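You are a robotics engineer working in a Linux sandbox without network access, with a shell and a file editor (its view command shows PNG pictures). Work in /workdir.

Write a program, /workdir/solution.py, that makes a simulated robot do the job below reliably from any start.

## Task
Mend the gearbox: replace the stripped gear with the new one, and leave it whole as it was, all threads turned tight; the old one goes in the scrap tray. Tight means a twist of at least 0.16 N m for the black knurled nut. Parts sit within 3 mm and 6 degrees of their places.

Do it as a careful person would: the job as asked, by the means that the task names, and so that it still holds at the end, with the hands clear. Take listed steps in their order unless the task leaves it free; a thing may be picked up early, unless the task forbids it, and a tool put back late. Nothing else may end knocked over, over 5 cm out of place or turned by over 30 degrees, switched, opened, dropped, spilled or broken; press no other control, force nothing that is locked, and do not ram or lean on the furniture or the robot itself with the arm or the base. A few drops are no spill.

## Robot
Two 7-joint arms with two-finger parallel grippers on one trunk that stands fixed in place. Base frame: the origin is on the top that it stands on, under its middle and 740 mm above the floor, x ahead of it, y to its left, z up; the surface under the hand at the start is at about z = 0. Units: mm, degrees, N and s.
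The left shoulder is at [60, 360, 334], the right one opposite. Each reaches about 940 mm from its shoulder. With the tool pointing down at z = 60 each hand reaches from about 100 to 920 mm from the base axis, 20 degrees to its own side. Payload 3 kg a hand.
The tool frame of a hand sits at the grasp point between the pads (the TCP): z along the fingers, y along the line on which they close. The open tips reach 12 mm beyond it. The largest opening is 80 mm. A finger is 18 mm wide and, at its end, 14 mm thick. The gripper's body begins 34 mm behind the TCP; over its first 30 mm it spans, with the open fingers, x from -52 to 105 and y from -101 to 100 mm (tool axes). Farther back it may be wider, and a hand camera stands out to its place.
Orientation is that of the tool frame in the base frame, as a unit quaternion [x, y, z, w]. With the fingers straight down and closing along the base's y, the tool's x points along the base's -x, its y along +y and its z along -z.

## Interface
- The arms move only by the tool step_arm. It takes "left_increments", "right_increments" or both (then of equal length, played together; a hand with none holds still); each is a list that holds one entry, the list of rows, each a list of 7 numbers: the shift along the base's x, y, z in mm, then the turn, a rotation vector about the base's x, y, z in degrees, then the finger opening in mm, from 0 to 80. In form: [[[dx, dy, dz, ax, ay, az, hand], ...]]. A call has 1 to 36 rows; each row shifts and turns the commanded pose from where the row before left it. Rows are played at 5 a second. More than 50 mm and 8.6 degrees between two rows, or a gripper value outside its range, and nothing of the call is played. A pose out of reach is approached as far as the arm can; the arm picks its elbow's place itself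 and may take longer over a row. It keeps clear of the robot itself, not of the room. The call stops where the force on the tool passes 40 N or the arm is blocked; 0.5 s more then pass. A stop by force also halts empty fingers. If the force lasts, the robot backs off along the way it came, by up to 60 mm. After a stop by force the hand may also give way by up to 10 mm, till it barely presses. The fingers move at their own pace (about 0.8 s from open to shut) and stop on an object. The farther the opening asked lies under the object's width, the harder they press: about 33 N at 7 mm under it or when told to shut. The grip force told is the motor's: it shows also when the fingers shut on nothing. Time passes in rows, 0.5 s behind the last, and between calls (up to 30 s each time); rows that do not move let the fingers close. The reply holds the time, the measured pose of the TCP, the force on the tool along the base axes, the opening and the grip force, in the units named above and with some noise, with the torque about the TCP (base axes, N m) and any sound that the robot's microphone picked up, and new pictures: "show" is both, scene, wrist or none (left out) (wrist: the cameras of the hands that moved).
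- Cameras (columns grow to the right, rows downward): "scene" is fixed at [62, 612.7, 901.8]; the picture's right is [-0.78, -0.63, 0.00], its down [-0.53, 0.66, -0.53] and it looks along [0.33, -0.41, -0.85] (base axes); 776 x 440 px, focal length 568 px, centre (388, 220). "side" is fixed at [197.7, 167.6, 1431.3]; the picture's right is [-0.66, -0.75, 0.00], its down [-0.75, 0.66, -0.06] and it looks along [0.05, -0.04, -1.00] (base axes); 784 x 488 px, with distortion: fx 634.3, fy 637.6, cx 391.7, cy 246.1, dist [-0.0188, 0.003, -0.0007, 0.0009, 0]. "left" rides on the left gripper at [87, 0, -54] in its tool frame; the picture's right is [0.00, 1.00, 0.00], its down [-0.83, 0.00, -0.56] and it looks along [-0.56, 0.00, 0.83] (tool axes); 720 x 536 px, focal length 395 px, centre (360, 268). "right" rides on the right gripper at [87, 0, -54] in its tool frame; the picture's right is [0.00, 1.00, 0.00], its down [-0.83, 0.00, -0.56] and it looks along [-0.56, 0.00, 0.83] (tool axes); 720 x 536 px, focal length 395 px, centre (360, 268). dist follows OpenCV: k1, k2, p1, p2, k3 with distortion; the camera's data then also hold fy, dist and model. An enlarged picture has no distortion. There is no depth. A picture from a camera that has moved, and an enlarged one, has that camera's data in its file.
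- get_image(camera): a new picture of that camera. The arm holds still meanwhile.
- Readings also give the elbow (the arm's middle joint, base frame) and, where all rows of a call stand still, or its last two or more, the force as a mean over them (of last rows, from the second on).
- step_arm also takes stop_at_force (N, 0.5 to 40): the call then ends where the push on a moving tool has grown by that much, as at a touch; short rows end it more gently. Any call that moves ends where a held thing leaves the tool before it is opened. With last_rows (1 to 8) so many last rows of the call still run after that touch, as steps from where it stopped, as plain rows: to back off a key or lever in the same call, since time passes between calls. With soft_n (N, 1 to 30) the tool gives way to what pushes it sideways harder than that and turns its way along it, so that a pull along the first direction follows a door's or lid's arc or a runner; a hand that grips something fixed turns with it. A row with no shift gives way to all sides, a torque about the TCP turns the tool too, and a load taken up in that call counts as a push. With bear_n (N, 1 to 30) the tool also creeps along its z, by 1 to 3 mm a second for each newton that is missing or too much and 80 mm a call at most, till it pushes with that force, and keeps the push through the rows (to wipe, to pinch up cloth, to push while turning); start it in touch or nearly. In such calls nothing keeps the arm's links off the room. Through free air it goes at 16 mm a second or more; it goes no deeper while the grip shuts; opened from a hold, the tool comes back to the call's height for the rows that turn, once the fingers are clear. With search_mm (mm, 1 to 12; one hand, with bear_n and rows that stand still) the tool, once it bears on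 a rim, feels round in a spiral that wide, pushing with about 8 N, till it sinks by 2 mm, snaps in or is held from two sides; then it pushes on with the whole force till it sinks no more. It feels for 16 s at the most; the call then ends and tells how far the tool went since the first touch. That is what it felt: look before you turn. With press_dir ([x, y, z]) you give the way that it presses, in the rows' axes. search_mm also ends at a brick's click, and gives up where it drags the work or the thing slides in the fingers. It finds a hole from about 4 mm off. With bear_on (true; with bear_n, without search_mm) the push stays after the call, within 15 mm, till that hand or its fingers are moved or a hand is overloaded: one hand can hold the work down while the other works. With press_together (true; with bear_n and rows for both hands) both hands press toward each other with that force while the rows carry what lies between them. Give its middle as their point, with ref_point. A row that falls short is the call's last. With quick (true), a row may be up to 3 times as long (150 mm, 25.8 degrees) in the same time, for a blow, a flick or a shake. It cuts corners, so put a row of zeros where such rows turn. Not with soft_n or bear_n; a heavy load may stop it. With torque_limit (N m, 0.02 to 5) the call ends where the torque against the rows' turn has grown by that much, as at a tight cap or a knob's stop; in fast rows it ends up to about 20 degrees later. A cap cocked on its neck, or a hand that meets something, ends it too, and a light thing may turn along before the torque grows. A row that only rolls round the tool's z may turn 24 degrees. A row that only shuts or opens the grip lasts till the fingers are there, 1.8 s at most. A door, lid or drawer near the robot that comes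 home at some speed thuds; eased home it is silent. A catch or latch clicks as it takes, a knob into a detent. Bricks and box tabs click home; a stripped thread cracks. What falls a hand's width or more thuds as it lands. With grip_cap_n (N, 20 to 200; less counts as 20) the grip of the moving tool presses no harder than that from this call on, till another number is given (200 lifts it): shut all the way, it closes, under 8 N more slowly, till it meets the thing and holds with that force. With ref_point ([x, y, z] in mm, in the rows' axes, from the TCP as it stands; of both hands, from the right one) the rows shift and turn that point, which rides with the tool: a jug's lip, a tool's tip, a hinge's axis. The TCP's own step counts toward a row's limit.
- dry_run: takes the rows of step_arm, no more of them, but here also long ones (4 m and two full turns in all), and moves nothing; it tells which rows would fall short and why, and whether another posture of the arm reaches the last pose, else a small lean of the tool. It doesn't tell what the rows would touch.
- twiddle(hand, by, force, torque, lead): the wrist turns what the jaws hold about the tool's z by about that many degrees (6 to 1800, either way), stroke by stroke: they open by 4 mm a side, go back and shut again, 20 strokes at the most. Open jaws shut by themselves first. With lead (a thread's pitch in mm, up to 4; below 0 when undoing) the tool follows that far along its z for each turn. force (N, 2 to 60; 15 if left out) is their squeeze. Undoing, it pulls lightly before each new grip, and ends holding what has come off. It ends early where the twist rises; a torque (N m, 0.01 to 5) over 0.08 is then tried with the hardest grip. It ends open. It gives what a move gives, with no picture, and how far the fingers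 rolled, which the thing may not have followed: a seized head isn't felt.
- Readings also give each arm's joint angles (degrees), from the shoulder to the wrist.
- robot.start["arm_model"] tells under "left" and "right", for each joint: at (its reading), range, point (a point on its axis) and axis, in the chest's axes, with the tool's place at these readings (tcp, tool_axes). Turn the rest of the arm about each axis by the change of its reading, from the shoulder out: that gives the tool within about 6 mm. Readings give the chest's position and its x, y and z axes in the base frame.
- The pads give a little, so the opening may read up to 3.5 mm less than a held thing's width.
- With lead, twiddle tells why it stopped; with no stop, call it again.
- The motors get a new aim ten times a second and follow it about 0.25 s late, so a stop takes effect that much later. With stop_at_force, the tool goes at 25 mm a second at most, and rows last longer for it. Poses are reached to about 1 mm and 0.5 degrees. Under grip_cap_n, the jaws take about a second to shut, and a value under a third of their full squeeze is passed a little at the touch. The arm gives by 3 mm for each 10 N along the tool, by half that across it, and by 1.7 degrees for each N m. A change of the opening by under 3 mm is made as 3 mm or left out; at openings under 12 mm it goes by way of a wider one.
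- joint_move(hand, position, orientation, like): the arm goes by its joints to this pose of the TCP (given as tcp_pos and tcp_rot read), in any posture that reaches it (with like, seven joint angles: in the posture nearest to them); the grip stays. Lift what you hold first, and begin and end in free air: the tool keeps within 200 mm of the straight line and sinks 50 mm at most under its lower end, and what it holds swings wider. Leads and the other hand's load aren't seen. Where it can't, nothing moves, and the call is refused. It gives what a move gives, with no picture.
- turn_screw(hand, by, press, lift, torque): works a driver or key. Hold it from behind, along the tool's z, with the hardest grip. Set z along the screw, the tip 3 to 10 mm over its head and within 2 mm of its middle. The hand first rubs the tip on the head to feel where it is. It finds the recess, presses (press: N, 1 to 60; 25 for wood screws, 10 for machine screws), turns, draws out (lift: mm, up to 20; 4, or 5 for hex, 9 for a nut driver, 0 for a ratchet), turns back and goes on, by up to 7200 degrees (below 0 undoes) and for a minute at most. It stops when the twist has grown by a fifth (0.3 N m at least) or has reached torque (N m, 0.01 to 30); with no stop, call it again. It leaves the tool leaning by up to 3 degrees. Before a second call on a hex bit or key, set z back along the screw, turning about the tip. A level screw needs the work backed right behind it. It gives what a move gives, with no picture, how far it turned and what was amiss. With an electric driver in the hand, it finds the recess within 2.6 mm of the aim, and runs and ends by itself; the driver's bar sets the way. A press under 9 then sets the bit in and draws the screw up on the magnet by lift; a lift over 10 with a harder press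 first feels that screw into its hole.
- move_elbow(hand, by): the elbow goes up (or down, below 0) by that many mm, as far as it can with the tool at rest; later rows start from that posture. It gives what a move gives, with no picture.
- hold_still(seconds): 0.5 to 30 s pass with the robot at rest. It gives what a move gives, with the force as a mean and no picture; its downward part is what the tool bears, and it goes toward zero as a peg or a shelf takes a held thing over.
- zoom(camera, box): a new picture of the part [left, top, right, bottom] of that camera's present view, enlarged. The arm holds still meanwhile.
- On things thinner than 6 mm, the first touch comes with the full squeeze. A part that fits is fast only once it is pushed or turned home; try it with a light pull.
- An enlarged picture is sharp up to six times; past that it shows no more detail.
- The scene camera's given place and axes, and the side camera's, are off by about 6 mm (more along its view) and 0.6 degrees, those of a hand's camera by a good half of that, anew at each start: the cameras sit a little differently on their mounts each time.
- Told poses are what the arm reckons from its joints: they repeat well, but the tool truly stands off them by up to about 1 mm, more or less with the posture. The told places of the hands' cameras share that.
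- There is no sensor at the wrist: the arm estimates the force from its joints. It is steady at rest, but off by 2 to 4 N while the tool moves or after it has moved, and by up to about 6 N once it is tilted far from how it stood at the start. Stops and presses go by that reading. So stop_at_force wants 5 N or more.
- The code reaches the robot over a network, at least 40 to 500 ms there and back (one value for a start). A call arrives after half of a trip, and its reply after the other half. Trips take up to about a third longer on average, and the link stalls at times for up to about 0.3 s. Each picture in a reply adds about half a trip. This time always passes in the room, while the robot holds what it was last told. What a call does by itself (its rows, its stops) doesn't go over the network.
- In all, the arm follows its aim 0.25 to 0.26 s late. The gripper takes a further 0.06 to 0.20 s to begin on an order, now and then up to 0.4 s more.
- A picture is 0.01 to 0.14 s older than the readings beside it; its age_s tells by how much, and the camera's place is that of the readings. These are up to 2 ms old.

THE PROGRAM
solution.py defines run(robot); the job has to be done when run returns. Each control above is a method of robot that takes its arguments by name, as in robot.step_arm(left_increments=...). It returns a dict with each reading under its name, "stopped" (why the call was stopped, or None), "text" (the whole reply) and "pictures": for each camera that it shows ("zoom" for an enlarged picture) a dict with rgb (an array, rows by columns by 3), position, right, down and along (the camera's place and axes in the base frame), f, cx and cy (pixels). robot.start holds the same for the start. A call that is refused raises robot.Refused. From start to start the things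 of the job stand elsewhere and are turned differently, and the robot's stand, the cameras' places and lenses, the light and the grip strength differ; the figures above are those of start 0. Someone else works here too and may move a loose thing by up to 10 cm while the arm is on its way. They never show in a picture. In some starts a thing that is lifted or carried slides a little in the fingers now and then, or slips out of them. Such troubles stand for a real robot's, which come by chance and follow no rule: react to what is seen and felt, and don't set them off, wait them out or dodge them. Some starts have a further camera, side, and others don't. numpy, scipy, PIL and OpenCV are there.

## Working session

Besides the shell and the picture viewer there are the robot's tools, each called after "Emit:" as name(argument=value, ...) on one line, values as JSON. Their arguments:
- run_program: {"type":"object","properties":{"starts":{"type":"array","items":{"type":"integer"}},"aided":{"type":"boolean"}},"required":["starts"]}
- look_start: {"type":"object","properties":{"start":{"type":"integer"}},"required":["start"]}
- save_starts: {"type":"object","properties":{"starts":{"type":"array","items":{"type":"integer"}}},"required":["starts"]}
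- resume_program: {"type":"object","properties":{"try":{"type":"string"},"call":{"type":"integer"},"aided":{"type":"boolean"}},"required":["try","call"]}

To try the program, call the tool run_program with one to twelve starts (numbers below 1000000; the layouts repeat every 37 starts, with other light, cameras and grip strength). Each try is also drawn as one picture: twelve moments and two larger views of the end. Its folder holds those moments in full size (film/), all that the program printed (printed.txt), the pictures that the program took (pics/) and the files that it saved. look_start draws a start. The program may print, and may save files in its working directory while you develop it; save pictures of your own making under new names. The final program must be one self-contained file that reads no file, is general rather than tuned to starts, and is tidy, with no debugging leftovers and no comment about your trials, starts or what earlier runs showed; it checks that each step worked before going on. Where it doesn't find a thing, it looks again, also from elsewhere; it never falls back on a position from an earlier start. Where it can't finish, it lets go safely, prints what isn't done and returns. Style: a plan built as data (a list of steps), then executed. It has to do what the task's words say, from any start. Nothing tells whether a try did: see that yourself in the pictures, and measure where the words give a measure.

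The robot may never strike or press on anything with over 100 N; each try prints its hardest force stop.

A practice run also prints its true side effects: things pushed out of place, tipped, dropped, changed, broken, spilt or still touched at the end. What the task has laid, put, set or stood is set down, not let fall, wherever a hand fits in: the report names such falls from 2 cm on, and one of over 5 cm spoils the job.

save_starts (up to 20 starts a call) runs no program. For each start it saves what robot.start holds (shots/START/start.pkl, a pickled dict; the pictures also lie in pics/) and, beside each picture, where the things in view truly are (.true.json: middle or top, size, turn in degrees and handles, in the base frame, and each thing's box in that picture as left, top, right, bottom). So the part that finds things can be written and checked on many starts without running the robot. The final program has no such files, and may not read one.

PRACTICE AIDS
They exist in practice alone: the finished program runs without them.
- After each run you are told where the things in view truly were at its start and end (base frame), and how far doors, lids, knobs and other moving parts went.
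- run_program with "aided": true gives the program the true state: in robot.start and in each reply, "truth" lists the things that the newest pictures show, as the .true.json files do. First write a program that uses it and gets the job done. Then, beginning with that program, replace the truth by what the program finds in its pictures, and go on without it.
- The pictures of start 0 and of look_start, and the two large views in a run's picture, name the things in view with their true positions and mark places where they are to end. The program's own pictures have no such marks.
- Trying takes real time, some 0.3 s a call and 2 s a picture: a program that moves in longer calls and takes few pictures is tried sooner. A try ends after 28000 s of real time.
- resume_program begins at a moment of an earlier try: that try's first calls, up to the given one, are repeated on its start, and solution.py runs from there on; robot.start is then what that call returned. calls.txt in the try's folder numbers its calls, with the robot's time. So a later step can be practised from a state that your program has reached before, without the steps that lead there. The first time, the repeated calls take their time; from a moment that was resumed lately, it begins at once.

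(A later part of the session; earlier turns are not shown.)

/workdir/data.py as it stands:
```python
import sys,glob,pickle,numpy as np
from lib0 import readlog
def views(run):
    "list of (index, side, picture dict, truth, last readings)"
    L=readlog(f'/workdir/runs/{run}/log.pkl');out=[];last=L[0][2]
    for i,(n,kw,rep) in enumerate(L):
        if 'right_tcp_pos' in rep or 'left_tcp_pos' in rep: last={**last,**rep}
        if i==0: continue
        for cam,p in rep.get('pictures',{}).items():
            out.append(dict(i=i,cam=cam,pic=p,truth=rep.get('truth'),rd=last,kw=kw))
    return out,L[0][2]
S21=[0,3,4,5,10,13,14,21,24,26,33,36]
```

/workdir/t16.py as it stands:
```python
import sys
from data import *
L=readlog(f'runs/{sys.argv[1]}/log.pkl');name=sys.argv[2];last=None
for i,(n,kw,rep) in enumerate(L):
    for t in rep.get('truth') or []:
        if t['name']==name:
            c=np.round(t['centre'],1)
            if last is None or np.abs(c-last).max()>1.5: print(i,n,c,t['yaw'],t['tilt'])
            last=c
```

Emit:
run_program(starts=[53,55,56,57,58,59,60,63,74,76,80,88], aided=true)

```text
start 53: the program ran to its end; ended at 1204 s after 569 calls; force stops 0; side effects: none; picture: runs/027_start53/film.png
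truly, at the start (base frame, mm): gearbox frame middle [308.0, -36.0, 72.0], turned -87.0 degrees; blue gear middle [306.0, 9.0, 85.0], turned -87.0 degrees; new gear middle [236.0, 315.0, 21.0], turned -102.0 degrees; green gear middle [309.0, -51.0, 103.0], turned -87.0 degrees; yellow output gear middle [311.0, -81.0, 119.0], turned -87.0 degrees; clear gear cover middle [308.0, -36.0, 120.0], turned -87.0 degrees; black knurled nut middle [304.0, 47.0, 132.0], turned -87.0 degrees; black knurled nut middle [313.0, -119.0, 132.0], turned -87.0 degrees; stripped gear middle [308.0, -21.0, 94.0], turned -87.0 degrees; scrap top [362.0, -257.0, 16.0], turned -92.0 degrees; scrap tray middle [362.0, -257.0, 25.0], turned -92.0 degrees; gearbox repair leaflet middle [602.0, 72.0, 133.0], turned -88.0 degrees; yellow cloth middle [310.0, -448.0, 20.0], its own corners [[200.0, -410.0, 1.0], [305.0, -462.0, 1.0], [354.0, -529.0, 1.0], [317.0, -385.0, 1.0]], 20% lying open; gearbox repair kit board middle [309.0, 40.0, 6.0], turned -92.0 degrees
truly, at the end (base frame, mm): gearbox frame middle [306.0, -34.0, 72.0], turned -88.0 degrees; blue gear middle [305.0, 11.0, 85.0], turned -88.0 degrees; new gear middle [306.0, -19.0, 94.0], turned -52.0 degrees; green gear middle [307.0, -48.0, 103.0], turned -88.0 degrees; yellow output gear middle [307.0, -79.0, 119.0], turned 19.0 degrees; clear gear cover middle [306.0, -34.0, 120.0], turned -89.0 degrees; black knurled nut middle [304.0, 49.0, 132.0], turned 85.0 degrees; black knurled nut middle [308.0, -117.0, 132.0], turned -159.0 degrees; stripped gear middle [361.0, -253.0, 25.0], turned -129.0 degrees; scrap top [363.0, -257.0, 16.0], turned -92.0 degrees; teal t-shirt middle [323.0, 527.0, 45.0], its own corners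 (two of the hem, then the upper outer ends) [[333.0, 521.0, 55.0], [339.0, 612.0, 1.0], [344.0, 543.0, 1.0], [203.0, 565.0, 1.0]], the middle of its top edge [288.0, 543.0, 4.0], 13% lying open
23 t48 close_on: the fingers missed the new gear
The gearbox is mended and the stripped gear is in the tray.
real 2747 s

start 55: the program ran to its end; ended at 1202 s after 628 calls; force stops 0; side effects: none; picture: runs/027_start55/film.png
truly, at the start (base frame, mm): gearbox frame middle [363.0, 135.0, 72.0], turned -91.0 degrees; blue gear middle [364.0, 180.0, 85.0], turned -91.0 degrees; new gear middle [255.0, 96.0, 21.0], turned -54.0 degrees; green gear middle [362.0, 120.0, 103.0], turned -91.0 degrees; yellow output gear middle [362.0, 90.0, 119.0], turned -91.0 degrees; clear gear cover middle [363.0, 135.0, 120.0], turned -91.0 degrees; black knurled nut middle [364.0, 218.0, 132.0], turned -91.0 degrees; black knurled nut middle [361.0, 52.0, 132.0], turned -91.0 degrees; stripped gear middle [363.0, 150.0, 94.0], turned -91.0 degrees; scrap top [413.0, -326.0, 16.0], turned -87.0 degrees; gearbox repair leaflet middle [609.0, -20.0, 133.0], turned -90.0 degrees; teal t-shirt middle [323.0, 477.0, 45.0], its own corners (two of the hem, then the upper outer ends) [[333.0, 471.0, 55.0], [339.0, 562.0, 1.0], [344.0, 493.0, 1.0], [203.0, 515.0, 1.0]], the middle of its top edge [288.0, 493.0, 4.0], 13% lying open
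truly, at the end (base frame, mm): gearbox frame middle [362.0, 133.0, 72.0], turned -92.0 degrees; blue gear middle [363.0, 178.0, 85.0], turned -90.0 degrees; new gear middle [362.0, 149.0, 94.0], turned -59.0 degrees; green gear middle [362.0, 119.0, 103.0], turned -88.0 degrees; yellow output gear middle [361.0, 89.0, 119.0], turned -95.0 degrees; clear gear cover middle [362.0, 134.0, 120.0], turned -91.0 degrees; black knurled nut middle [364.0, 216.0, 132.0], turned -126.0 degrees; black knurled nut middle [360.0, 50.0, 132.0], turned -126.0 degrees; stripped gear middle [412.0, -322.0, 25.0], turned -131.0 degrees; scrap top [413.0, -326.0, 16.0], turned -87.0 degrees; teal t-shirt middle [323.0, 477.0, 45.0], its own corners (two of the hem, then the upper outer ends) [[333.0, 471.0, 55.0], [339.0, 562.0, 1.0], [344.0, 493.0, 1.0], [203.0, 515.0, 1.0]], the middle of its top edge [288.0, 493.0, 4.0], 13% lying open
303 t615 fit: the new gear doesn't go on
312 t634 fit: the new gear slid in the fingers
341 t692 take: stopped in row 7 (right hand): the held thing left the tool; the comma
401 t794 close_on: the fingers didn't get round the cover
The gearbox is mended and the stripped gear is in the tray.
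real 2707 s

start 56: the program ran to its end; ended at 1125 s after 552 calls; force stops 1, the hardest at 40 N; side effects: none; picture: runs/027_start56/film.png
truly, at the start (base frame, mm): gearbox frame middle [348.0, -72.0, 72.0], turned -68.0 degrees; blue gear middle [331.0, -30.0, 85.0], turned -68.0 degrees; new gear middle [231.0, 274.0, 21.0], turned -22.0 degrees; green gear middle [353.0, -86.0, 103.0], turned -68.0 degrees; yellow output gear middle [365.0, -114.0, 119.0], turned -68.0 degrees; clear gear cover middle [348.0, -72.0, 120.0], turned -68.0 degrees; black knurled nut middle [317.0, 5.0, 132.0], turned -68.0 degrees; black knurled nut middle [379.0, -149.0, 132.0], turned -68.0 degrees; stripped gear middle [342.0, -58.0, 94.0], turned -68.0 degrees; scrap top [370.0, -275.0, 16.0], turned -94.0 degrees; gearbox repair leaflet middle [607.0, -83.0, 133.0], turned -89.0 degrees; scrap tray middle [370.0, -275.0, 25.0], turned -94.0 degrees; yellow cloth middle [310.0, -448.0, 20.0], its own corners [[200.0, -410.0, 1.0], [305.0, -462.0, 1.0], [354.0, -529.0, 1.0], [317.0, -385.0, 1.0]], 20% lying open
truly, at the end (base frame, mm): gearbox frame middle [346.0, -64.0, 72.0], turned -69.0 degrees; blue gear middle [330.0, -22.0, 85.0], turned -69.0 degrees; new gear middle [341.0, -49.0, 94.0], turned -69.0 degrees; green gear middle [351.0, -78.0, 103.0], turned -70.0 degrees; yellow output gear middle [362.0, -106.0, 119.0], turned -56.0 degrees; clear gear cover middle [346.0, -64.0, 120.0], turned -70.0 degrees; black knurled nut middle [317.0, 14.0, 132.0], turned -145.0 degrees; black knurled nut middle [375.0, -141.0, 132.0], turned -104.0 degrees; stripped gear middle [370.0, -274.0, 25.0], turned -131.0 degrees; scrap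 top [370.0, -276.0, 16.0], turned -94.0 degrees; teal t-shirt middle [323.0, 527.0, 45.0], its own corners (two of the hem, then the upper outer ends) [[333.0, 521.0, 55.0], [339.0, 612.0, 1.0], [344.0, 543.0, 1.0], [203.0, 565.0, 1.0]], the middle of its top edge [288.0, 543.0, 4.0], 13% lying open
410 t880 twist_till_slipping: stopped in row 2 (left hand): the force on the tool passed its limit a
The gearbox is mended and the stripped gear is in the tray.
real 2580 s

start 57: the program ran to its end; ended at 398 s after 198 calls; force stops 0; side effects: gm third is still touched; picture: runs/027_start57/film.png
truly, at the start (base frame, mm): gearbox frame middle [338.0, 100.0, 72.0], turned -98.0 degrees; blue gear middle [344.0, 144.0, 85.0], turned -98.0 degrees; new gear middle [221.0, 134.0, 21.0], turned -141.0 degrees; green gear middle [336.0, 85.0, 103.0], turned -98.0 degrees; yellow output gear middle [331.0, 55.0, 119.0], turned -98.0 degrees; clear gear cover middle [338.0, 100.0, 120.0], turned -98.0 degrees; black knurled nut middle [350.0, 182.0, 132.0], turned -98.0 degrees; black knurled nut middle [326.0, 18.0, 132.0], turned -98.0 degrees; stripped gear middle [340.0, 115.0, 94.0], turned -98.0 degrees; scrap top [392.0, -141.0, 16.0], turned -89.0 degrees; gearbox repair leaflet middle [597.0, 86.0, 133.0], turned -91.0 degrees; scrap tray middle [392.0, -141.0, 25.0], turned -89.0 degrees; gearbox repair kit board middle [323.0, 153.0, 6.0], turned -89.0 degrees; teal t-shirt middle [323.0, 627.0, 45.0], its own corners (two of the hem, then the upper outer ends) [[333.0, 621.0, 55.0], [339.0, 712.0, 1.0], [344.0, 643.0, 1.0], [203.0, 665.0, 1.0]], the middle of its top edge [288.0, 643.0, 4.0], 13% lying open; yellow cloth middle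 [310.0, -348.0, 20.0], its own corners [[200.0, -310.0, 1.0], [305.0, -362.0, 1.0], [354.0, -429.0, 1.0], [317.0, -285.0, 1.0]], 20% lying open
truly, at the end (base frame, mm): gearbox frame middle [337.0, 100.0, 72.0], turned -98.0 degrees; blue gear middle [344.0, 144.0, 85.0], turned -98.0 degrees; new gear middle [221.0, 134.0, 21.0], turned -141.0 degrees; green gear middle [335.0, 85.0, 181.0], turned -98.0 degrees; yellow output gear middle [454.0, -28.0, 27.0], turned -164.0 degrees; clear gear cover middle [382.0, 323.0, 16.0], turned -59.0 degrees; black knurled nut middle [312.0, 282.0, 20.0], turned -58.0 degrees; black knurled nut middle [279.0, -72.0, 20.0], turned 122.0 degrees; stripped gear middle [340.0, 114.0, 94.0], turned -98.0 degrees; scrap top [392.0, -141.0, 16.0], turned -89.0 degrees; gearbox repair kit board middle [323.0, 153.0, 6.0], turned -89.0 degrees; gearbox repair leaflet middle [597.0, 86.0, 133.0], turned -91.0 degrees; scrap tray middle [392.0, -141.0, 25.0], turned -89.0 degrees; teal t-shirt middle [323.0, 627.0, 45.0], its own corners (two of the hem, then the upper outer ends) [[333.0, 621.0, 55.0], [339.0, 712.0, 1.0], [344.0, 643.0, 1.0], [203.0, 665.0, 1.0]], the middle of its top edge [288.0, 643.0, 4.0], 13% lying open
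198 t398 free_spot: there is no room for the green gear
198 t398 free_spot: there is no room for the green gear
198 t398 free_spot: there is no room for the green gear
198 t398 free_spot: there is no room for the green gear
198 t398 free_spot: there is no room for the green gear
198 t398 free_spot: there is no room for the green gear
Stopped: there is no room for the green gear. Not done: put aside the green gear; discard the stripped gear; fit the new gear; fit the green gear; fit the yellow gear; fit the cover; fit the nut at the motor's end; tighten the nut at the motor's end; fit the nut at the output end; tighten the nut at the output end; inspect.
198 t398 free_spot: there is no room for the green gear
The hands aren't clear: there is no room for the green gear.
real 956 s

start 58: the program ran to its end; ended at 1029 s after 519 calls; force stops 0; side effects: none; picture: runs/027_start58/film.png
truly, at the start (base frame, mm): gearbox frame middle [304.0, 106.0, 72.0], turned -88.0 degrees; blue gear middle [302.0, 151.0, 85.0], turned -88.0 degrees; new gear middle [302.0, 297.0, 21.0], turned -81.0 degrees; green gear middle [304.0, 91.0, 103.0], turned -88.0 degrees; yellow output gear middle [305.0, 61.0, 119.0], turned -88.0 degrees; clear gear cover middle [304.0, 106.0, 120.0], turned -88.0 degrees; black knurled nut middle [301.0, 189.0, 132.0], turned -88.0 degrees; black knurled nut middle [307.0, 23.0, 132.0], turned -88.0 degrees; stripped gear middle [303.0, 121.0, 94.0], turned -88.0 degrees; scrap top [407.0, -230.0, 16.0], turned -91.0 degrees; gearbox repair leaflet middle [609.0, 74.0, 133.0], turned -89.0 degrees; teal t-shirt middle [323.0, 577.0, 45.0], its own corners (two of the hem, then the upper outer ends) [[333.0,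 571.0, 55.0], [339.0, 662.0, 1.0], [344.0, 593.0, 1.0], [203.0, 615.0, 1.0]], the middle of its top edge [288.0, 593.0, 4.0], 13% lying open; scrap tray middle [407.0, -230.0, 25.0], turned -91.0 degrees; gearbox repair kit board middle [347.0, 66.0, 6.0], turned -91.0 degrees
truly, at the end (base frame, mm): gearbox frame middle [303.0, 104.0, 72.0], turned -89.0 degrees; blue gear middle [302.0, 148.0, 85.0], turned -89.0 degrees; new gear middle [303.0, 119.0, 94.0], turned 129.0 degrees; green gear middle [303.0, 89.0, 103.0], turned -91.0 degrees; yellow output gear middle [304.0, 59.0, 119.0], turned -50.0 degrees; clear gear cover middle [303.0, 103.0, 120.0], turned -89.0 degrees; black knurled nut middle [301.0, 187.0, 132.0], turned -128.0 degrees; black knurled nut middle [305.0, 21.0, 132.0], turned 170.0 degrees; stripped gear middle [409.0, -229.0, 25.0], turned -127.0 degrees; scrap top [407.0, -230.0, 16.0], turned -91.0 degrees; teal t-shirt middle [323.0, 577.0, 45.0], its own corners (two of the hem, then the upper outer ends) [[333.0, 571.0, 55.0], [339.0, 662.0, 1.0], [344.0, 593.0, 1.0], [203.0, 615.0, 1.0]], the middle of its top edge [288.0, 593.0, 4.0], 13% lying open
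199 t422 set_down: stopped in row 9 (right hand): the held thing left the tool; the comma
270 t573 close_on: the fingers missed the yellow gear
The gearbox is mended and the stripped gear is in the tray.
real 2272 s

start 59: the program ran to its end; ended at 1255 s after 611 calls; force stops 0; side effects: none; picture: runs/027_start59/film.png
truly, at the start (base frame, mm): gearbox frame middle [315.0, 12.0, 72.0], turned -94.0 degrees; blue gear middle [318.0, 57.0, 85.0], turned -94.0 degrees; new gear middle [254.0, 323.0, 21.0], turned -31.0 degrees; green gear middle [314.0, -3.0, 103.0], turned -94.0 degrees; yellow output gear middle [311.0, -33.0, 119.0], turned -94.0 degrees; clear gear cover middle [315.0, 12.0, 120.0], turned -94.0 degrees; black knurled nut middle [321.0, 94.0, 132.0], turned -94.0 degrees; black knurled nut middle [308.0, -71.0, 132.0], turned -94.0 degrees; stripped gear middle [316.0, 27.0, 94.0], turned -94.0 degrees; scrap top [408.0, -187.0, 16.0], turned -89.0 degrees; gearbox repair leaflet middle [620.0, 61.0, 133.0], turned -90.0 degrees; scrap tray middle [408.0, -187.0, 25.0], turned -89.0 degrees; gearbox repair kit board middle [337.0, 107.0, 6.0], turned -89.0 degrees
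truly, at the end (base frame, mm): gearbox frame middle [313.0, 10.0, 72.0], turned -95.0 degrees; blue gear middle [318.0, 54.0, 85.0], turned -95.0 degrees; new gear middle [315.0, 25.0, 94.0], turned -59.0 degrees; green gear middle [312.0, -5.0, 103.0], turned -95.0 degrees; yellow output gear middle [309.0, -35.0, 119.0], turned -83.0 degrees; clear gear cover middle [314.0, 10.0, 120.0], turned -95.0 degrees; black knurled nut middle [321.0, 92.0, 132.0], turned 135.0 degrees; black knurled nut middle [306.0, -73.0, 132.0], turned 55.0 degrees; stripped gear middle [410.0, -197.0, 25.0], turned 114.0 degrees; scrap top [408.0, -187.0, 16.0], turned -89.0 degrees; teal t-shirt middle [323.0, 577.0, 45.0], its own corners (two of the hem, then the upper outer ends) [[333.0, 571.0, 55.0], [339.0, 662.0, 1.0], [344.0, 593.0, 1.0], [203.0, 615.0, 1.0]], the middle of its top edge [288.0, 593.0, 4.0], 13% lying open
106 t228 set_down: stopped in row 18 (right hand): the held thing left the tool; the comm
305 t663 fit: the yellow gear slid in the fingers
340 t740 fit: the cover slid in the fingers
347 t754 close_on: the fingers didn't get round the cover
503 t1056 take: stopped in row 7 (right hand): the held thing left the tool; the comma
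The gearbox is mended and the stripped gear is in the tray.
real 2540 s

start 60: the program ran to its end; ended at 1119 s after 558 calls; force stops 0; side effects: none; picture: runs/027_start60/film.png
truly, at the start (base frame, mm): gearbox frame middle [348.0, 86.0, 72.0], turned -82.0 degrees; blue gear middle [343.0, 130.0, 85.0], turned -82.0 degrees; new gear middle [240.0, 51.0, 21.0], turned -82.0 degrees; green gear middle [350.0, 71.0, 103.0], turned -82.0 degrees; yellow output gear middle [354.0, 41.0, 119.0], turned -82.0 degrees; clear gear cover middle [348.0, 86.0, 120.0], turned -82.0 degrees; black knurled nut middle [338.0, 168.0, 132.0], turned -82.0 degrees; black knurled nut middle [359.0, 3.0, 132.0], turned -82.0 degrees; stripped gear middle [347.0, 101.0, 94.0], turned -82.0 degrees; scrap top [417.0, -234.0, 16.0], turned -90.0 degrees; gearbox repair leaflet middle [613.0, 136.0, 133.0], turned -92.0 degrees; scrap tray middle [417.0, -234.0, 25.0], turned -90.0 degrees; gearbox repair kit board middle [353.0, 61.0, 6.0], turned -90.0 degrees
truly, at the end (base frame, mm): gearbox frame middle [347.0, 84.0, 72.0], turned -83.0 degrees; blue gear middle [341.0, 129.0, 85.0], turned -83.0 degrees; new gear middle [345.0, 99.0, 94.0], turned -47.0 degrees; green gear middle [348.0, 69.0, 103.0], turned -83.0 degrees; yellow output gear middle [352.0, 40.0, 119.0], turned -83.0 degrees; clear gear cover middle [347.0, 85.0, 120.0], turned -83.0 degrees; black knurled nut middle [337.0, 167.0, 132.0], turned 85.0 degrees; black knurled nut middle [357.0, 2.0, 132.0], turned 89.0 degrees; stripped gear middle [417.0, -233.0, 25.0], turned 119.0 degrees; scrap top [417.0, -234.0, 16.0], turned -90.0 degrees; teal t-shirt middle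 [323.0, 577.0, 45.0], its own corners (two of the hem, then the upper outer ends) [[333.0, 571.0, 55.0], [339.0, 662.0, 1.0], [344.0, 593.0, 1.0], [203.0, 615.0, 1.0]], the middle of its top edge [288.0, 593.0, 4.0], 13% lying open
316 t682 fit: the yellow gear doesn't go on
The gearbox is mended and the stripped gear is in the tray.
real 2372 s

start 63: the program ran to its end; ended at 1145 s after 553 calls; force stops 1, the hardest at 40 N; side effects: none; picture: runs/027_start63/film.png
truly, at the start (base frame, mm): gearbox frame middle [309.0, -59.0, 72.0], turned -73.0 degrees; blue gear middle [296.0, -16.0, 85.0], turned -73.0 degrees; new gear middle [236.0, 209.0, 21.0], turned -15.0 degrees; green gear middle [314.0, -73.0, 103.0], turned -73.0 degrees; yellow output gear middle [322.0, -102.0, 119.0], turned -73.0 degrees; clear gear cover middle [309.0, -59.0, 120.0], turned -73.0 degrees; black knurled nut middle [285.0, 21.0, 132.0], turned -73.0 degrees; black knurled nut middle [333.0, -138.0, 132.0], turned -73.0 degrees; stripped gear middle [305.0, -44.0, 94.0], turned -73.0 degrees; scrap top [392.0, -349.0, 16.0], turned -91.0 degrees; gearbox repair leaflet middle [616.0, -63.0, 133.0], turned -91.0 degrees; scrap tray middle [392.0, -349.0, 25.0], turned -91.0 degrees; gearbox repair kit board middle [332.0, -53.0, 6.0], turned -91.0 degrees; yellow cloth middle [310.0, -548.0, 20.0], its own corners [[200.0, -510.0, 1.0], [305.0, -562.0, 1.0], [354.0, -629.0, 1.0], [317.0, -485.0, 1.0]], 20% lying open
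truly, at the end (base frame, mm): gearbox frame middle [307.0, -54.0, 72.0], turned -74.0 degrees; blue gear middle [295.0, -11.0, 85.0], turned -74.0 degrees; new gear middle [303.0, -39.0, 94.0], turned 34.0 degrees; green gear middle [311.0, -68.0, 103.0], turned -72.0 degrees; yellow output gear middle [319.0, -98.0, 119.0], turned 6.0 degrees; clear gear cover middle [306.0, -55.0, 120.0], turned -74.0 degrees; black knurled nut middle [284.0, 26.0, 132.0], turned -166.0 degrees; black knurled nut middle [329.0, -134.0, 132.0], turned -148.0 degrees; stripped gear middle [392.0, -335.0, 25.0], turned -120.0 degrees; scrap top [392.0, -349.0, 16.0], turned -91.0 degrees; teal t-shirt middle [323.0, 427.0, 45.0], its own corners (two of the hem, then the upper outer ends) [[333.0, 421.0, 55.0], [339.0, 512.0, 1.0], [344.0, 443.0, 1.0], [203.0, 465.0, 1.0]], the middle of its top edge [288.0, 443.0, 4.0], 13% lying open
413 t896 twist_till_slipping: stopped in row 2 (left hand): the force on the tool passed its limit a
The gearbox is mended and the stripped gear is in the tray.
real 2411 s

start 74: the program ran to its end; ended at 1062 s after 582 calls; force stops 0; side effects: none; picture: runs/027_start74/film.png
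truly, at the start (base frame, mm): gearbox frame middle [377.0, 104.0, 72.0], turned -70.0 degrees; blue gear middle [362.0, 146.0, 85.0], turned -70.0 degrees; new gear middle [242.0, 415.0, 21.0], turned -9.0 degrees; green gear middle [382.0, 90.0, 103.0], turned -70.0 degrees; yellow output gear middle [392.0, 62.0, 119.0], turned -70.0 degrees; clear gear cover middle [377.0, 104.0, 120.0], turned -70.0 degrees; black knurled nut middle [349.0, 182.0, 132.0], turned -70.0 degrees; black knurled nut middle [405.0, 26.0, 132.0], turned -70.0 degrees; stripped gear middle [372.0, 118.0, 94.0], turned -70.0 degrees; scrap top [416.0, -145.0, 16.0], turned -90.0 degrees; scrap tray middle [416.0, -145.0, 25.0], turned -90.0 degrees; gearbox repair leaflet middle [618.0, 189.0, 133.0], turned -89.0 degrees; teal t-shirt middle [323.0, 627.0, 45.0], its own corners (two of the hem, then the upper outer ends) [[333.0, 621.0, 55.0], [339.0, 712.0, 1.0], [344.0, 643.0, 1.0], [203.0, 665.0, 1.0]], the middle of its top edge [288.0, 643.0, 4.0], 13% lying open; gearbox repair kit board middle [350.0, 150.0, 6.0], turned -90.0 degrees
truly, at the end (base frame, mm): gearbox frame middle [377.0, 103.0, 72.0], turned -71.0 degrees; blue gear middle [362.0, 145.0, 85.0], turned -71.0 degrees; new gear middle [372.0, 117.0, 94.0], turned 2.0 degrees; green gear middle [382.0, 89.0, 103.0], turned -69.0 degrees; yellow output gear middle [392.0, 60.0, 119.0], turned 178.0 degrees; clear gear cover middle [377.0, 103.0, 120.0], turned -71.0 degrees; black knurled nut middle [349.0, 181.0, 132.0], turned -56.0 degrees; black knurled nut middle [404.0, 24.0, 132.0], turned -137.0 degrees; stripped gear middle [416.0, -142.0, 25.0], turned -135.0 degrees; scrap top [416.0, -145.0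, 16.0], turned -90.0 degrees; teal t-shirt middle [323.0, 627.0, 45.0], its own corners (two of the hem, then the upper outer ends) [[333.0, 621.0, 55.0], [339.0, 712.0, 1.0], [344.0, 643.0, 1.0], [203.0, 665.0, 1.0]], the middle of its top edge [288.0, 643.0, 4.0], 13% lying open
210 t430 set_down: stopped in row 28 (right hand): the held thing left the tool; the comm
269 t546 find: the green gear isn't where a hand gets at it
The gearbox is mended and the stripped gear is in the tray.
real 2428 s

start 76: the program ran to its end; ended at 1254 s after 601 calls; force stops 0; side effects: none; picture: runs/027_start76/film.png
truly, at the start (base frame, mm): gearbox frame middle [353.0, 57.0, 72.0], turned -51.0 degrees; blue gear middle [325.0, 92.0, 85.0], turned -51.0 degrees; new gear middle [249.0, 271.0, 21.0], turned -155.0 degrees; green gear middle [363.0, 45.0, 103.0], turned -51.0 degrees; yellow output gear middle [381.0, 22.0, 119.0], turned -51.0 degrees; clear gear cover middle [353.0, 57.0, 120.0], turned -51.0 degrees; black knurled nut middle [301.0, 121.0, 132.0], turned -51.0 degrees; black knurled nut middle [405.0, -7.0, 132.0], turned -51.0 degrees; stripped gear middle [344.0, 69.0, 94.0], turned -51.0 degrees; scrap top [415.0, -181.0, 16.0], turned -87.0 degrees; gearbox repair leaflet middle [615.0, 151.0, 133.0], turned -91.0 degrees; scrap tray middle [415.0, -181.0, 25.0], turned -87.0 degrees; gearbox repair kit board middle [335.0, 110.0, 6.0], turned -87.0 degrees
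truly, at the end (base frame, mm): gearbox frame middle [353.0, 57.0, 72.0], turned -51.0 degrees; blue gear middle [325.0, 91.0, 85.0], turned -51.0 degrees; new gear middle [343.0, 68.0, 94.0], turned -123.0 degrees; green gear middle [362.0, 45.0, 103.0], turned 132.0 degrees; yellow output gear middle [381.0, 21.0, 119.0], turned -43.0 degrees; clear gear cover middle [353.0, 57.0, 120.0], turned -51.0 degrees; black knurled nut middle [301.0, 121.0, 132.0], turned -117.0 degrees; black knurled nut middle [405.0, -8.0, 132.0], turned -149.0 degrees; stripped gear middle [414.0, -179.0, 25.0], turned -131.0 degrees; scrap top [415.0, -181.0, 16.0], turned -87.0 degrees; teal t-shirt middle [322.0, 627.0, 45.0], its own corners (two of the hem, then the upper outer ends) [[333.0, 622.0, 55.0], [339.0, 712.0, 1.0], [343.0, 644.0, 1.0], [203.0, 666.0, 1.0]], the middle of its top edge [288.0, 643.0, 4.0], 13% lying open
309 t698 fit: the green gear slid in the fingers
495 t1059 fit: the nut at the output end slid in the fingers
The gearbox is mended and the stripped gear is in the tray.
real 2680 s

start 80: the program ran to its end; ended at 1145 s after 558 calls; force stops 0; side effects: none; picture: runs/027_start80/film.png
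truly, at the start (base frame, mm): gearbox frame middle [367.0, 56.0, 72.0], turned -81.0 degrees; blue gear middle [360.0, 101.0, 85.0], turned -81.0 degrees; new gear middle [253.0, 254.0, 21.0], turned 40.0 degrees; green gear middle [369.0, 42.0, 103.0], turned -81.0 degrees; yellow output gear middle [374.0, 12.0, 119.0], turned -81.0 degrees; clear gear cover middle [367.0, 56.0, 120.0], turned -81.0 degrees; black knurled nut middle [354.0, 138.0, 132.0], turned -81.0 degrees; black knurled nut middle [380.0, -26.0, 132.0], turned -81.0 degrees; stripped gear middle [365.0, 71.0, 94.0], turned -81.0 degrees; scrap top [418.0, -267.0, 16.0], turned -88.0 degrees; gearbox repair leaflet middle [609.0, 30.0, 133.0], turned -90.0 degrees; scrap tray middle [418.0, -267.0, 25.0], turned -88.0 degrees; gearbox repair kit board middle [344.0, 26.0, 6.0], turned -88.0 degrees; teal t-shirt middle [322.0, 527.0, 45.0], its own corners (two of the hem, then the upper outer ends) [[333.0, 522.0, 55.0], [339.0, 612.0, 1.0], [343.0, 544.0, 1.0], [203.0, 566.0, 1.0]], the middle of its top edge [288.0, 543.0, 4.0], 13% lying open
truly, at the end (base frame, mm): gearbox frame middle [365.0, 54.0, 72.0], turned -82.0 degrees; blue gear middle [358.0, 98.0, 85.0], turned -82.0 degrees; new gear middle [363.0, 69.0, 94.0], turned 26.0 degrees; green gear middle [367.0, 39.0, 103.0], turned -82.0 degrees; yellow output gear middle [372.0, 9.0, 119.0], turned -117.0 degrees; clear gear cover middle [365.0, 53.0, 120.0], turned -81.0 degrees; black knurled nut middle [353.0, 136.0, 132.0], turned -94.0 degrees; black knurled nut middle [377.0, -28.0, 132.0], turned 153.0 degrees; stripped gear middle [416.0, -265.0, 25.0], turned -132.0 degrees; scrap top [418.0, -267.0, 16.0],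 turned -88.0 degrees; teal t-shirt middle [322.0, 527.0, 45.0], its own corners (two of the hem, then the upper outer ends) [[333.0, 522.0, 55.0], [339.0, 612.0, 1.0], [343.0, 544.0, 1.0], [203.0, 566.0, 1.0]], the middle of its top edge [288.0, 543.0, 4.0], 13% lying open
The gearbox is mended and the stripped gear is in the tray.
real 2574 s

start 88: the program ran to its end; ended at 1759 s after 755 calls; force stops 0; side effects: none; picture: runs/027_start88/film.png
truly, at the start (base frame, mm): gearbox frame middle [330.0, 25.0, 72.0], turned -109.0 degrees; blue gear middle [345.0, 67.0, 85.0], turned -109.0 degrees; new gear middle [239.0, 353.0, 21.0], turned 61.0 degrees; green gear middle [325.0, 11.0, 103.0], turned -109.0 degrees; yellow output gear middle [315.0, -18.0, 119.0], turned -109.0 degrees; clear gear cover middle [330.0, 25.0, 120.0], turned -109.0 degrees; black knurled nut middle [358.0, 103.0, 132.0], turned -109.0 degrees; black knurled nut middle [303.0, -54.0, 132.0], turned -109.0 degrees; stripped gear middle [335.0, 39.0, 94.0], turned -109.0 degrees; scrap top [393.0, -166.0, 16.0], turned -90.0 degrees; gearbox repair leaflet middle [605.0, 176.0, 133.0], turned -91.0 degrees; scrap tray middle [393.0, -166.0, 25.0], turned -90.0 degrees; gearbox repair kit board middle [328.0, 129.0, 6.0], turned -90.0 degrees; teal t-shirt middle [323.0, 627.0, 45.0], its own corners (two of the hem, then the upper outer ends) [[333.0, 621.0, 55.0], [339.0, 712.0, 1.0], [344.0, 643.0, 1.0], [203.0, 665.0, 1.0]], the middle of its top edge [288.0, 643.0, 4.0], 13% lying open
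truly, at the end (base frame, mm): gearbox frame middle [330.0, 24.0, 72.0], turned -109.0 degrees; blue gear middle [345.0, 66.0, 85.0], turned -109.0 degrees; new gear middle [335.0, 38.0, 94.0], turned -1.0 degrees; green gear middle [325.0, 9.0, 103.0], turned -109.0 degrees; yellow output gear middle [315.0, -19.0, 119.0], turned -121.0 degrees; clear gear cover middle [439.0, 328.0, 16.0], turned -89.0 degrees; black knurled nut middle [258.0, 194.0, 20.0], turned -149.0 degrees; black knurled nut middle [323.0, 219.0, 20.0], turned -60.0 degrees; stripped gear middle [394.0, -163.0, 25.0], turned -45.0 degrees; scrap top [393.0, -166.0, 16.0], turned -90.0 degrees; teal t-shirt middle [323.0, 627.0, 45.0], its own corners (two of the hem, then the upper outer ends) [[333.0, 621.0, 55.0], [339.0, 712.0, 1.0], [344.0, 643.0, 1.0], [203.0, 665.0, 1.0]], the middle of its top edge [288.0, 643.0, 4.0], 13% lying open
23 t48 set_down: stopped in row 5 (left hand): the held thing left the tool; the comman
244 t594 set_down: stopped in row 30 (right hand): the held thing left the tool; the comm
332 t800 close_on: the fingers didn't get round the cover
414 t987 find: the cover isn't where a hand gets at it
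500 t1188 find: the cover isn't where a hand gets at it
584 t1377 find: the cover isn't where a hand gets at it
670 t1568 find: the cover isn't where a hand gets at it
754 t1754 find: the cover isn't where a hand gets at it
Stopped: the cover isn't where a hand gets at it. Not done: fit the cover; fit the nut at the motor's end; tighten the nut at the motor's end; fit the nut at the output end; tighten the nut at the output end; inspect.
real 3130 s
```

```bash
cd /workdir && awk '$1>=322 && $1<=372' runs/027_start88/trace.txt | cut -c1-170 | grep -v "choose_grasp cover$"; python3 t16.py 027_start88 "clear gear cover" | tail -5
```

```text
 322  778.1   . r step [  0.    0.  -26.5   0. ] 9.0 p [315.3, -18.6, 130.8] F [-0.9, 1.5, 1.2] Mz 0.15 op 15.0  ose now lies on the row's line, as far along as the tool 
 323  779.4   . r step [0.  0.  0.6 0. ] p [315.2, -18.7, 131.2] F [-0.5, 1.5, 0.3] Mz 0.02 op 15.0   
 323  779.4   release 
 324  781.1    . r step [0. 0. 0. 0.] p [315.2, -18.7, 131.1] F [-0.5, 1.6, 0.6] Mz 0.02 op 23.0   
 325  782.6   . r step [ 0.   0.  53.9  0. ] p [315.6, -18.7, 185.2] F [0.1, 1.6, 0.7] Mz 0.17 op 23.0   
 325  782.6  fit cover
 325  782.6   take_upright cover right
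 325  782.6    take cover
 325  782.6     find cover
 325  782.6      choose_grasp  -> <right y91 p0>
 326  783.9      . r step [ 0.   0.  29.8  0. ] p [315.6, -18.8, 214.9] F [-1.1, 1.4, -0.9] Mz 0.1 op 23.0   
 327  786.5      . r join  p [402.1, 211.4, 214.5] F [0.5, 1.0, 0.1] Mz 0.12 op 23.0 [ 60  27  -1  98   1  54 -32]  
 328  788.0      . r step [ -0.    0.1 -49.5   0.2] p [402.0, 211.6, 164.9] F [0.0, 2.4, -0.8] Mz 0.24 op 23.0   
 329  788.0      glimpse cover [401.7 241.5  12. ] 14 -> (0.65, [401.7 241.5  12.  270. ])
 329  788.0      sight cover [401.7 241.5  12.  270. ] -> (0.62, [401.9 241.5  12.  270.5])
 329  788.0      choose_grasp cover <right y91 p0>
 329  788.0      choose_grasp  -> <right y90 p0>
 329  788.0     find  -> <right y90 p0>
 329  788.0     close_on cover [401.9 241.5  12.  270.5] <right y90 p0>
 330  790.5      . r step [ 0.3 30.2  0.  -0.2] p [402.2, 241.1, 165.5] F [0.3, 1.7, 0.1] Mz 0.05 op 62.1   
 331  796.9      . r step [  -0.3    0.4 -125.5    0. ] 11.0 p [402.4, 241.7, 40.6] F [0.1, 1.4, -0.6] Mz 0.15 op 62.1   
 332  799.5      . r step [ -0.5  -0.2 -15.8  -0.4] 8.0 p [402.3, 242.1, 31.7] F [0.3, 0.6, -0.1] Mz 0.23 op 62.1  ose now lies on the row's line, as far along as the too
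 332  799.5      TROUBLE in close_on : the fingers didn't get round the cover
 332  799.5  recover 
 333  801.8   . r step [  0.    0.  153.3   0. ] p [402.2, 241.5, 185.2] F [-1.6, 0.3, -0.9] Mz 0.03 op 62.1   
 333  801.8  fit cover
 333  801.8   take_upright cover right
 333  801.8    take cover
 333  801.8     find cover
 333  801.8      choose_grasp  -> <right y90 p0>
 334  803.2      . r step [ 0.   0.  29.8  0. ] p [402.0, 241.6, 215.2] F [-0.1, 1.6, -0.6] Mz 0.03 op 62.1   
 335  804.5      . r join  p [401.9, 211.5, 214.7] F [-0.2, 2.3, -0.1] Mz 0.06 op 62.1 [ 59  27   1  98   0  55 -31]  
 336  806.1      . r step [  0.3  -0.  -49.7   0.2] p [402.3, 211.4, 165.4] F [0.4, 1.2, 0.4] Mz 0.14 op 62.1   
 337  806.1      glimpse cover [401.9 241.5  12. ] 14 -> (0.15, [407.9 249.5  12.   46. ])
 337  806.1      sight cover [407.9 249.5  12.   46. ] -> (0.13, [408.8 248.9  12.   46.8])
 337  806.1      glimpse cover [401.9 241.5  12.  270.5] 130 -> (0.44, [437.9 325.5  12.  272. ])
 337  806.1      sight cover [437.9 325.5  12.  272. ] -> (0.44, [438.4 326.7  12.  271.1])
 337  806.1      scan cover ([401.9 241.5  12.  270.5], [438.4 326.7  12.  271.1])
 338  809.4       . r step [ 0.   0.  49.7  0. ] p [401.8, 211.6, 215.2] F [0.1, 1.0, 0.1] Mz 0.03 op 62.1   
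 339  812.5       . r join  p [330.0, 50.0, 520.4] F [0.2, 1.5, 0.6] Mz 0.02 op 62.1 [ 72  -6 -19  96  10  98  54]  
 340  812.5       glimpse cover [338. 122.  12.] (200.00, 410.00) -> (0.29, [184. 144.  12.  90.])
 341  816.6       . r join  p [350.0, -120.4, 470.2] F [0.5, 0.0, 0.7] Mz 0.08 op 62.1 [ 44 -24  -6 120   3  97  19]  
 342  816.6       glimpse cover [338. 122.  12.] (200.00, 410.00) -> (0.30, [186. 142.  12. 270.])
 343  821.4       . r join  p [359.6, 160.2, 470.3] F [0.4, 1.7, 0.1] Mz 0.12 op 62.1 [ 52  17   6  74   7 101  39]  
 344  821.4       glimpse cover [338. 122.  12.] (200.00, 410.00) -> (0.30, [186. 144.  12. 270.])
 344  821.4      scan  -> [186. 144.  12. 270.]
 344  821.4      choose_grasp  -> <right y90 p0>
 345  826.5      . r join  p [185.6, 114.2, 215.3] F [-0.2, 0.9, -0.5] Mz 0.14 op 62.1 [ 66   0  10 138   0  43 -15]  
 346  828.0      . r step [  0.4  -0.2 -50.3  -0.2] p [186.5, 114.1, 164.8] F [-0.7, 1.8, 0.4] Mz 0.03 op 62.1   
 347  828.0      glimpse cover [186. 144.   0.] 14 -> (0.31, [184. 144.   0.  90.])
 347  828.0      sight cover [184. 144.   0.  90.] -> (0.26, [184.1 145.1   0.   89.9])
 347  828.0      glimpse cover [186. 144.  12. 270.] 130 -> (0.30, [184. 144.  12. 270.])
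 347  828.0      sight cover [184. 144.  12. 270.] -> (0.22, [185.4 144.1  12.  449.6])
 347  828.0      scan cover ([401.9 241.5  12.  270.5], [438.4 326.7  12.  271.1], [186. 144.  12. 270.])
 348  831.4       . r step [ 0.   0.  49.9  0. ] p [186.0, 113.7, 214.0] F [-0.1, 1.1, -0.9] Mz 0.01 op 62.1   
 349  834.9       . r join  p [329.9, 51.2, 519.7] F [0.9, 1.1, 0.5] Mz 0.12 op 62.1 [ 64  -6 -12  96  11  98  53]  
 350  834.9       glimpse cover [338. 122.  12.] (200.00, 410.00) -> (0.29, [186. 112.  12. 270.])
 351  839.0       . r join  p [350.2, -119.6, 469.9] F [1.6, 0.5, -0.2] Mz 0.19 op 62.1 [ 45 -24  -6 120   3  97  19]  
 352  839.0       glimpse cover [338. 122.  12.] (200.00, 410.00) -> (0.30, [186. 106.  12. 270.])
 353  844.1       . r join  p [359.9, 159.5, 469.8] F [0.6, 0.2, 0.8] Mz 0.17 op 62.1 [ 52  17   6  75   8 100  38]  
 354  844.1       glimpse cover [338. 122.  12.] (200.00, 410.00) -> (0.29, [186. 114.  12. 270.])
 354  844.1      scan  -> [186. 106.  12. 270.]
 354  844.1      choose_grasp  -> <right y90 p0>
 355  849.4      . r join  p [186.2, 75.4, 214.6] F [1.3, 1.3, 0.0] Mz 0.11 op 62.1 [ 70  -6   4 145   0  41 -16]  
 356  851.0      . r step [ -0.2   0.6 -49.6   0.2] p [185.6, 75.8, 165.2] F [0.1, 2.1, 0.1] Mz 0.11 op 62.1   
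 357  851.0      glimpse cover [186. 106.   0.] 14 -> (0.33, [184. 116.   0. 270.])
 357  851.0      sight cover [184. 116.   0. 270.] -> (0.25, [183.6 115.    0.  449.9])
 357  851.0      glimpse cover [186. 106.  12. 270.] 130 -> (0.31, [184. 140.  12.  90.])
 357  851.0      sight cover [184. 140.  12.  90.] -> (0.22, [182.7 141.4  12.   89.9])
 357  851.0      scan cover ([401.9 241.5  12.  270.5], [438.4 326.7  12.  271.1], [186. 144.  12. 270.], [186. 106.  12. 270.])
 358  854.3       . r step [ 0.   0.  49.5  0. ] p [186.0, 75.9, 215.5] F [0.4, 0.0, -0.3] Mz 0.14 op 62.1   
 359  857.0       . r join  p [330.0, 49.4, 519.9] F [0.2, -0.1, -0.5] Mz 0.02 op 62.1 [ 71  -6 -18  97  10  98  54]  
 360  857.0       glimpse cover [338. 122.  12.] (200.00, 410.00) -> (0.28, [184. 124.  12.  90.])
 361  861.9       . r join  p [350.4, -119.4, 469.6] F [0.3, 1.2, -0.3] Mz 0.06 op 62.1 [ 45 -23  -6 120   3  97  19]  
 362  861.9       glimpse cover [338. 122.  12.] (200.00, 410.00) -> (0.26, [186. 174.  12. 270.])
 363  867.1       . r join  p [360.0, 159.3, 470.0] F [-0.3, 1.3, -0.4] Mz 0.14 op 62.1 [ 52  17   6  74   7 101  39]  
 364  867.1       glimpse cover [338. 122.  12.] (200.00, 410.00) -> (0.27, [186. 178.  12. 270.])
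 364  867.1      scan  -> [184. 124.  12.  90.]
 364  867.1      choose_grasp  -> <left y-90 p15>
 365  872.6      . r join  p [340.8, -350.2, 700.3] F [0.1, 0.6, 0.6] Mz 0.14 op 62.1 [  2 -32   0  93   0 120   2]  
 366  876.9      . l join  p [184.0, 154.0, 215.0] F [3.2, -0.3, -0.9] Mz 0.22 op 0.0 [ 74 -41 -13 171 -16  64 -15]  
 367  878.5      . l step [  0.   0. -50.   0.] p [183.8, 154.2, 164.7] F [0.6, -0.8, 0.0] Mz 0.2 op 0.0   
 368  878.5      glimpse cover [184. 124.   0.] 14 -> (0.28, [184. 130.   0. 270.])
 368  878.5      sight cover [184. 130.   0. 270.] -> (0.23, [183.3 129.9   0.  449.9])
 368  878.5      glimpse cover [184. 124.  12.  90.] 130 -> (0.30, [184. 156.  12. 270.])
 368  878.5      sight cover [184. 156.  12. 270.] -> (0.22, [183.8 156.1  12.  448.7])
 368  878.5      scan cover ([401.9 241.5  12.  270.5], [438.4 326.7  12.  271.1], [186. 144.  12. 270.], [186. 106.  12. 270.], [184. 124.  12.  90.])
 369  881.8       . l step [ 0.   0.  50.2  0. ] p [183.8, 153.6, 214.9] F [1.1, -0.2, -1.3] Mz 0.0 op 0.0   
 370  886.3       . l join  p [379.8, 599.8, 450.1] F [1.8, -0.9, -1.3] Mz 0.05 op 0.0 [-36 -29  -1 130   0  79 -37]  
 371  890.1       . r join  p [330.0, 49.3, 520.7] F [1.1, 1.6, -1.7] Mz 0.23 op 62.1 [ 70  -6 -17  97  10  98  53]  
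 372  890.1       glimpse cover [338. 122.  12.] (200.00, 410.00) -> (0.26, [184. 162.  12. 270.])
189 step_arm [331.  23. 176.] -109.0 0
190 step_arm [402. 242. 176.] -90.0 0
191 step_arm [402. 243.  24.] -89.0 0
192 step_arm [402. 243.  16.] -89.0 0
331 step_arm [439. 328.  16.] -89.0 0
```

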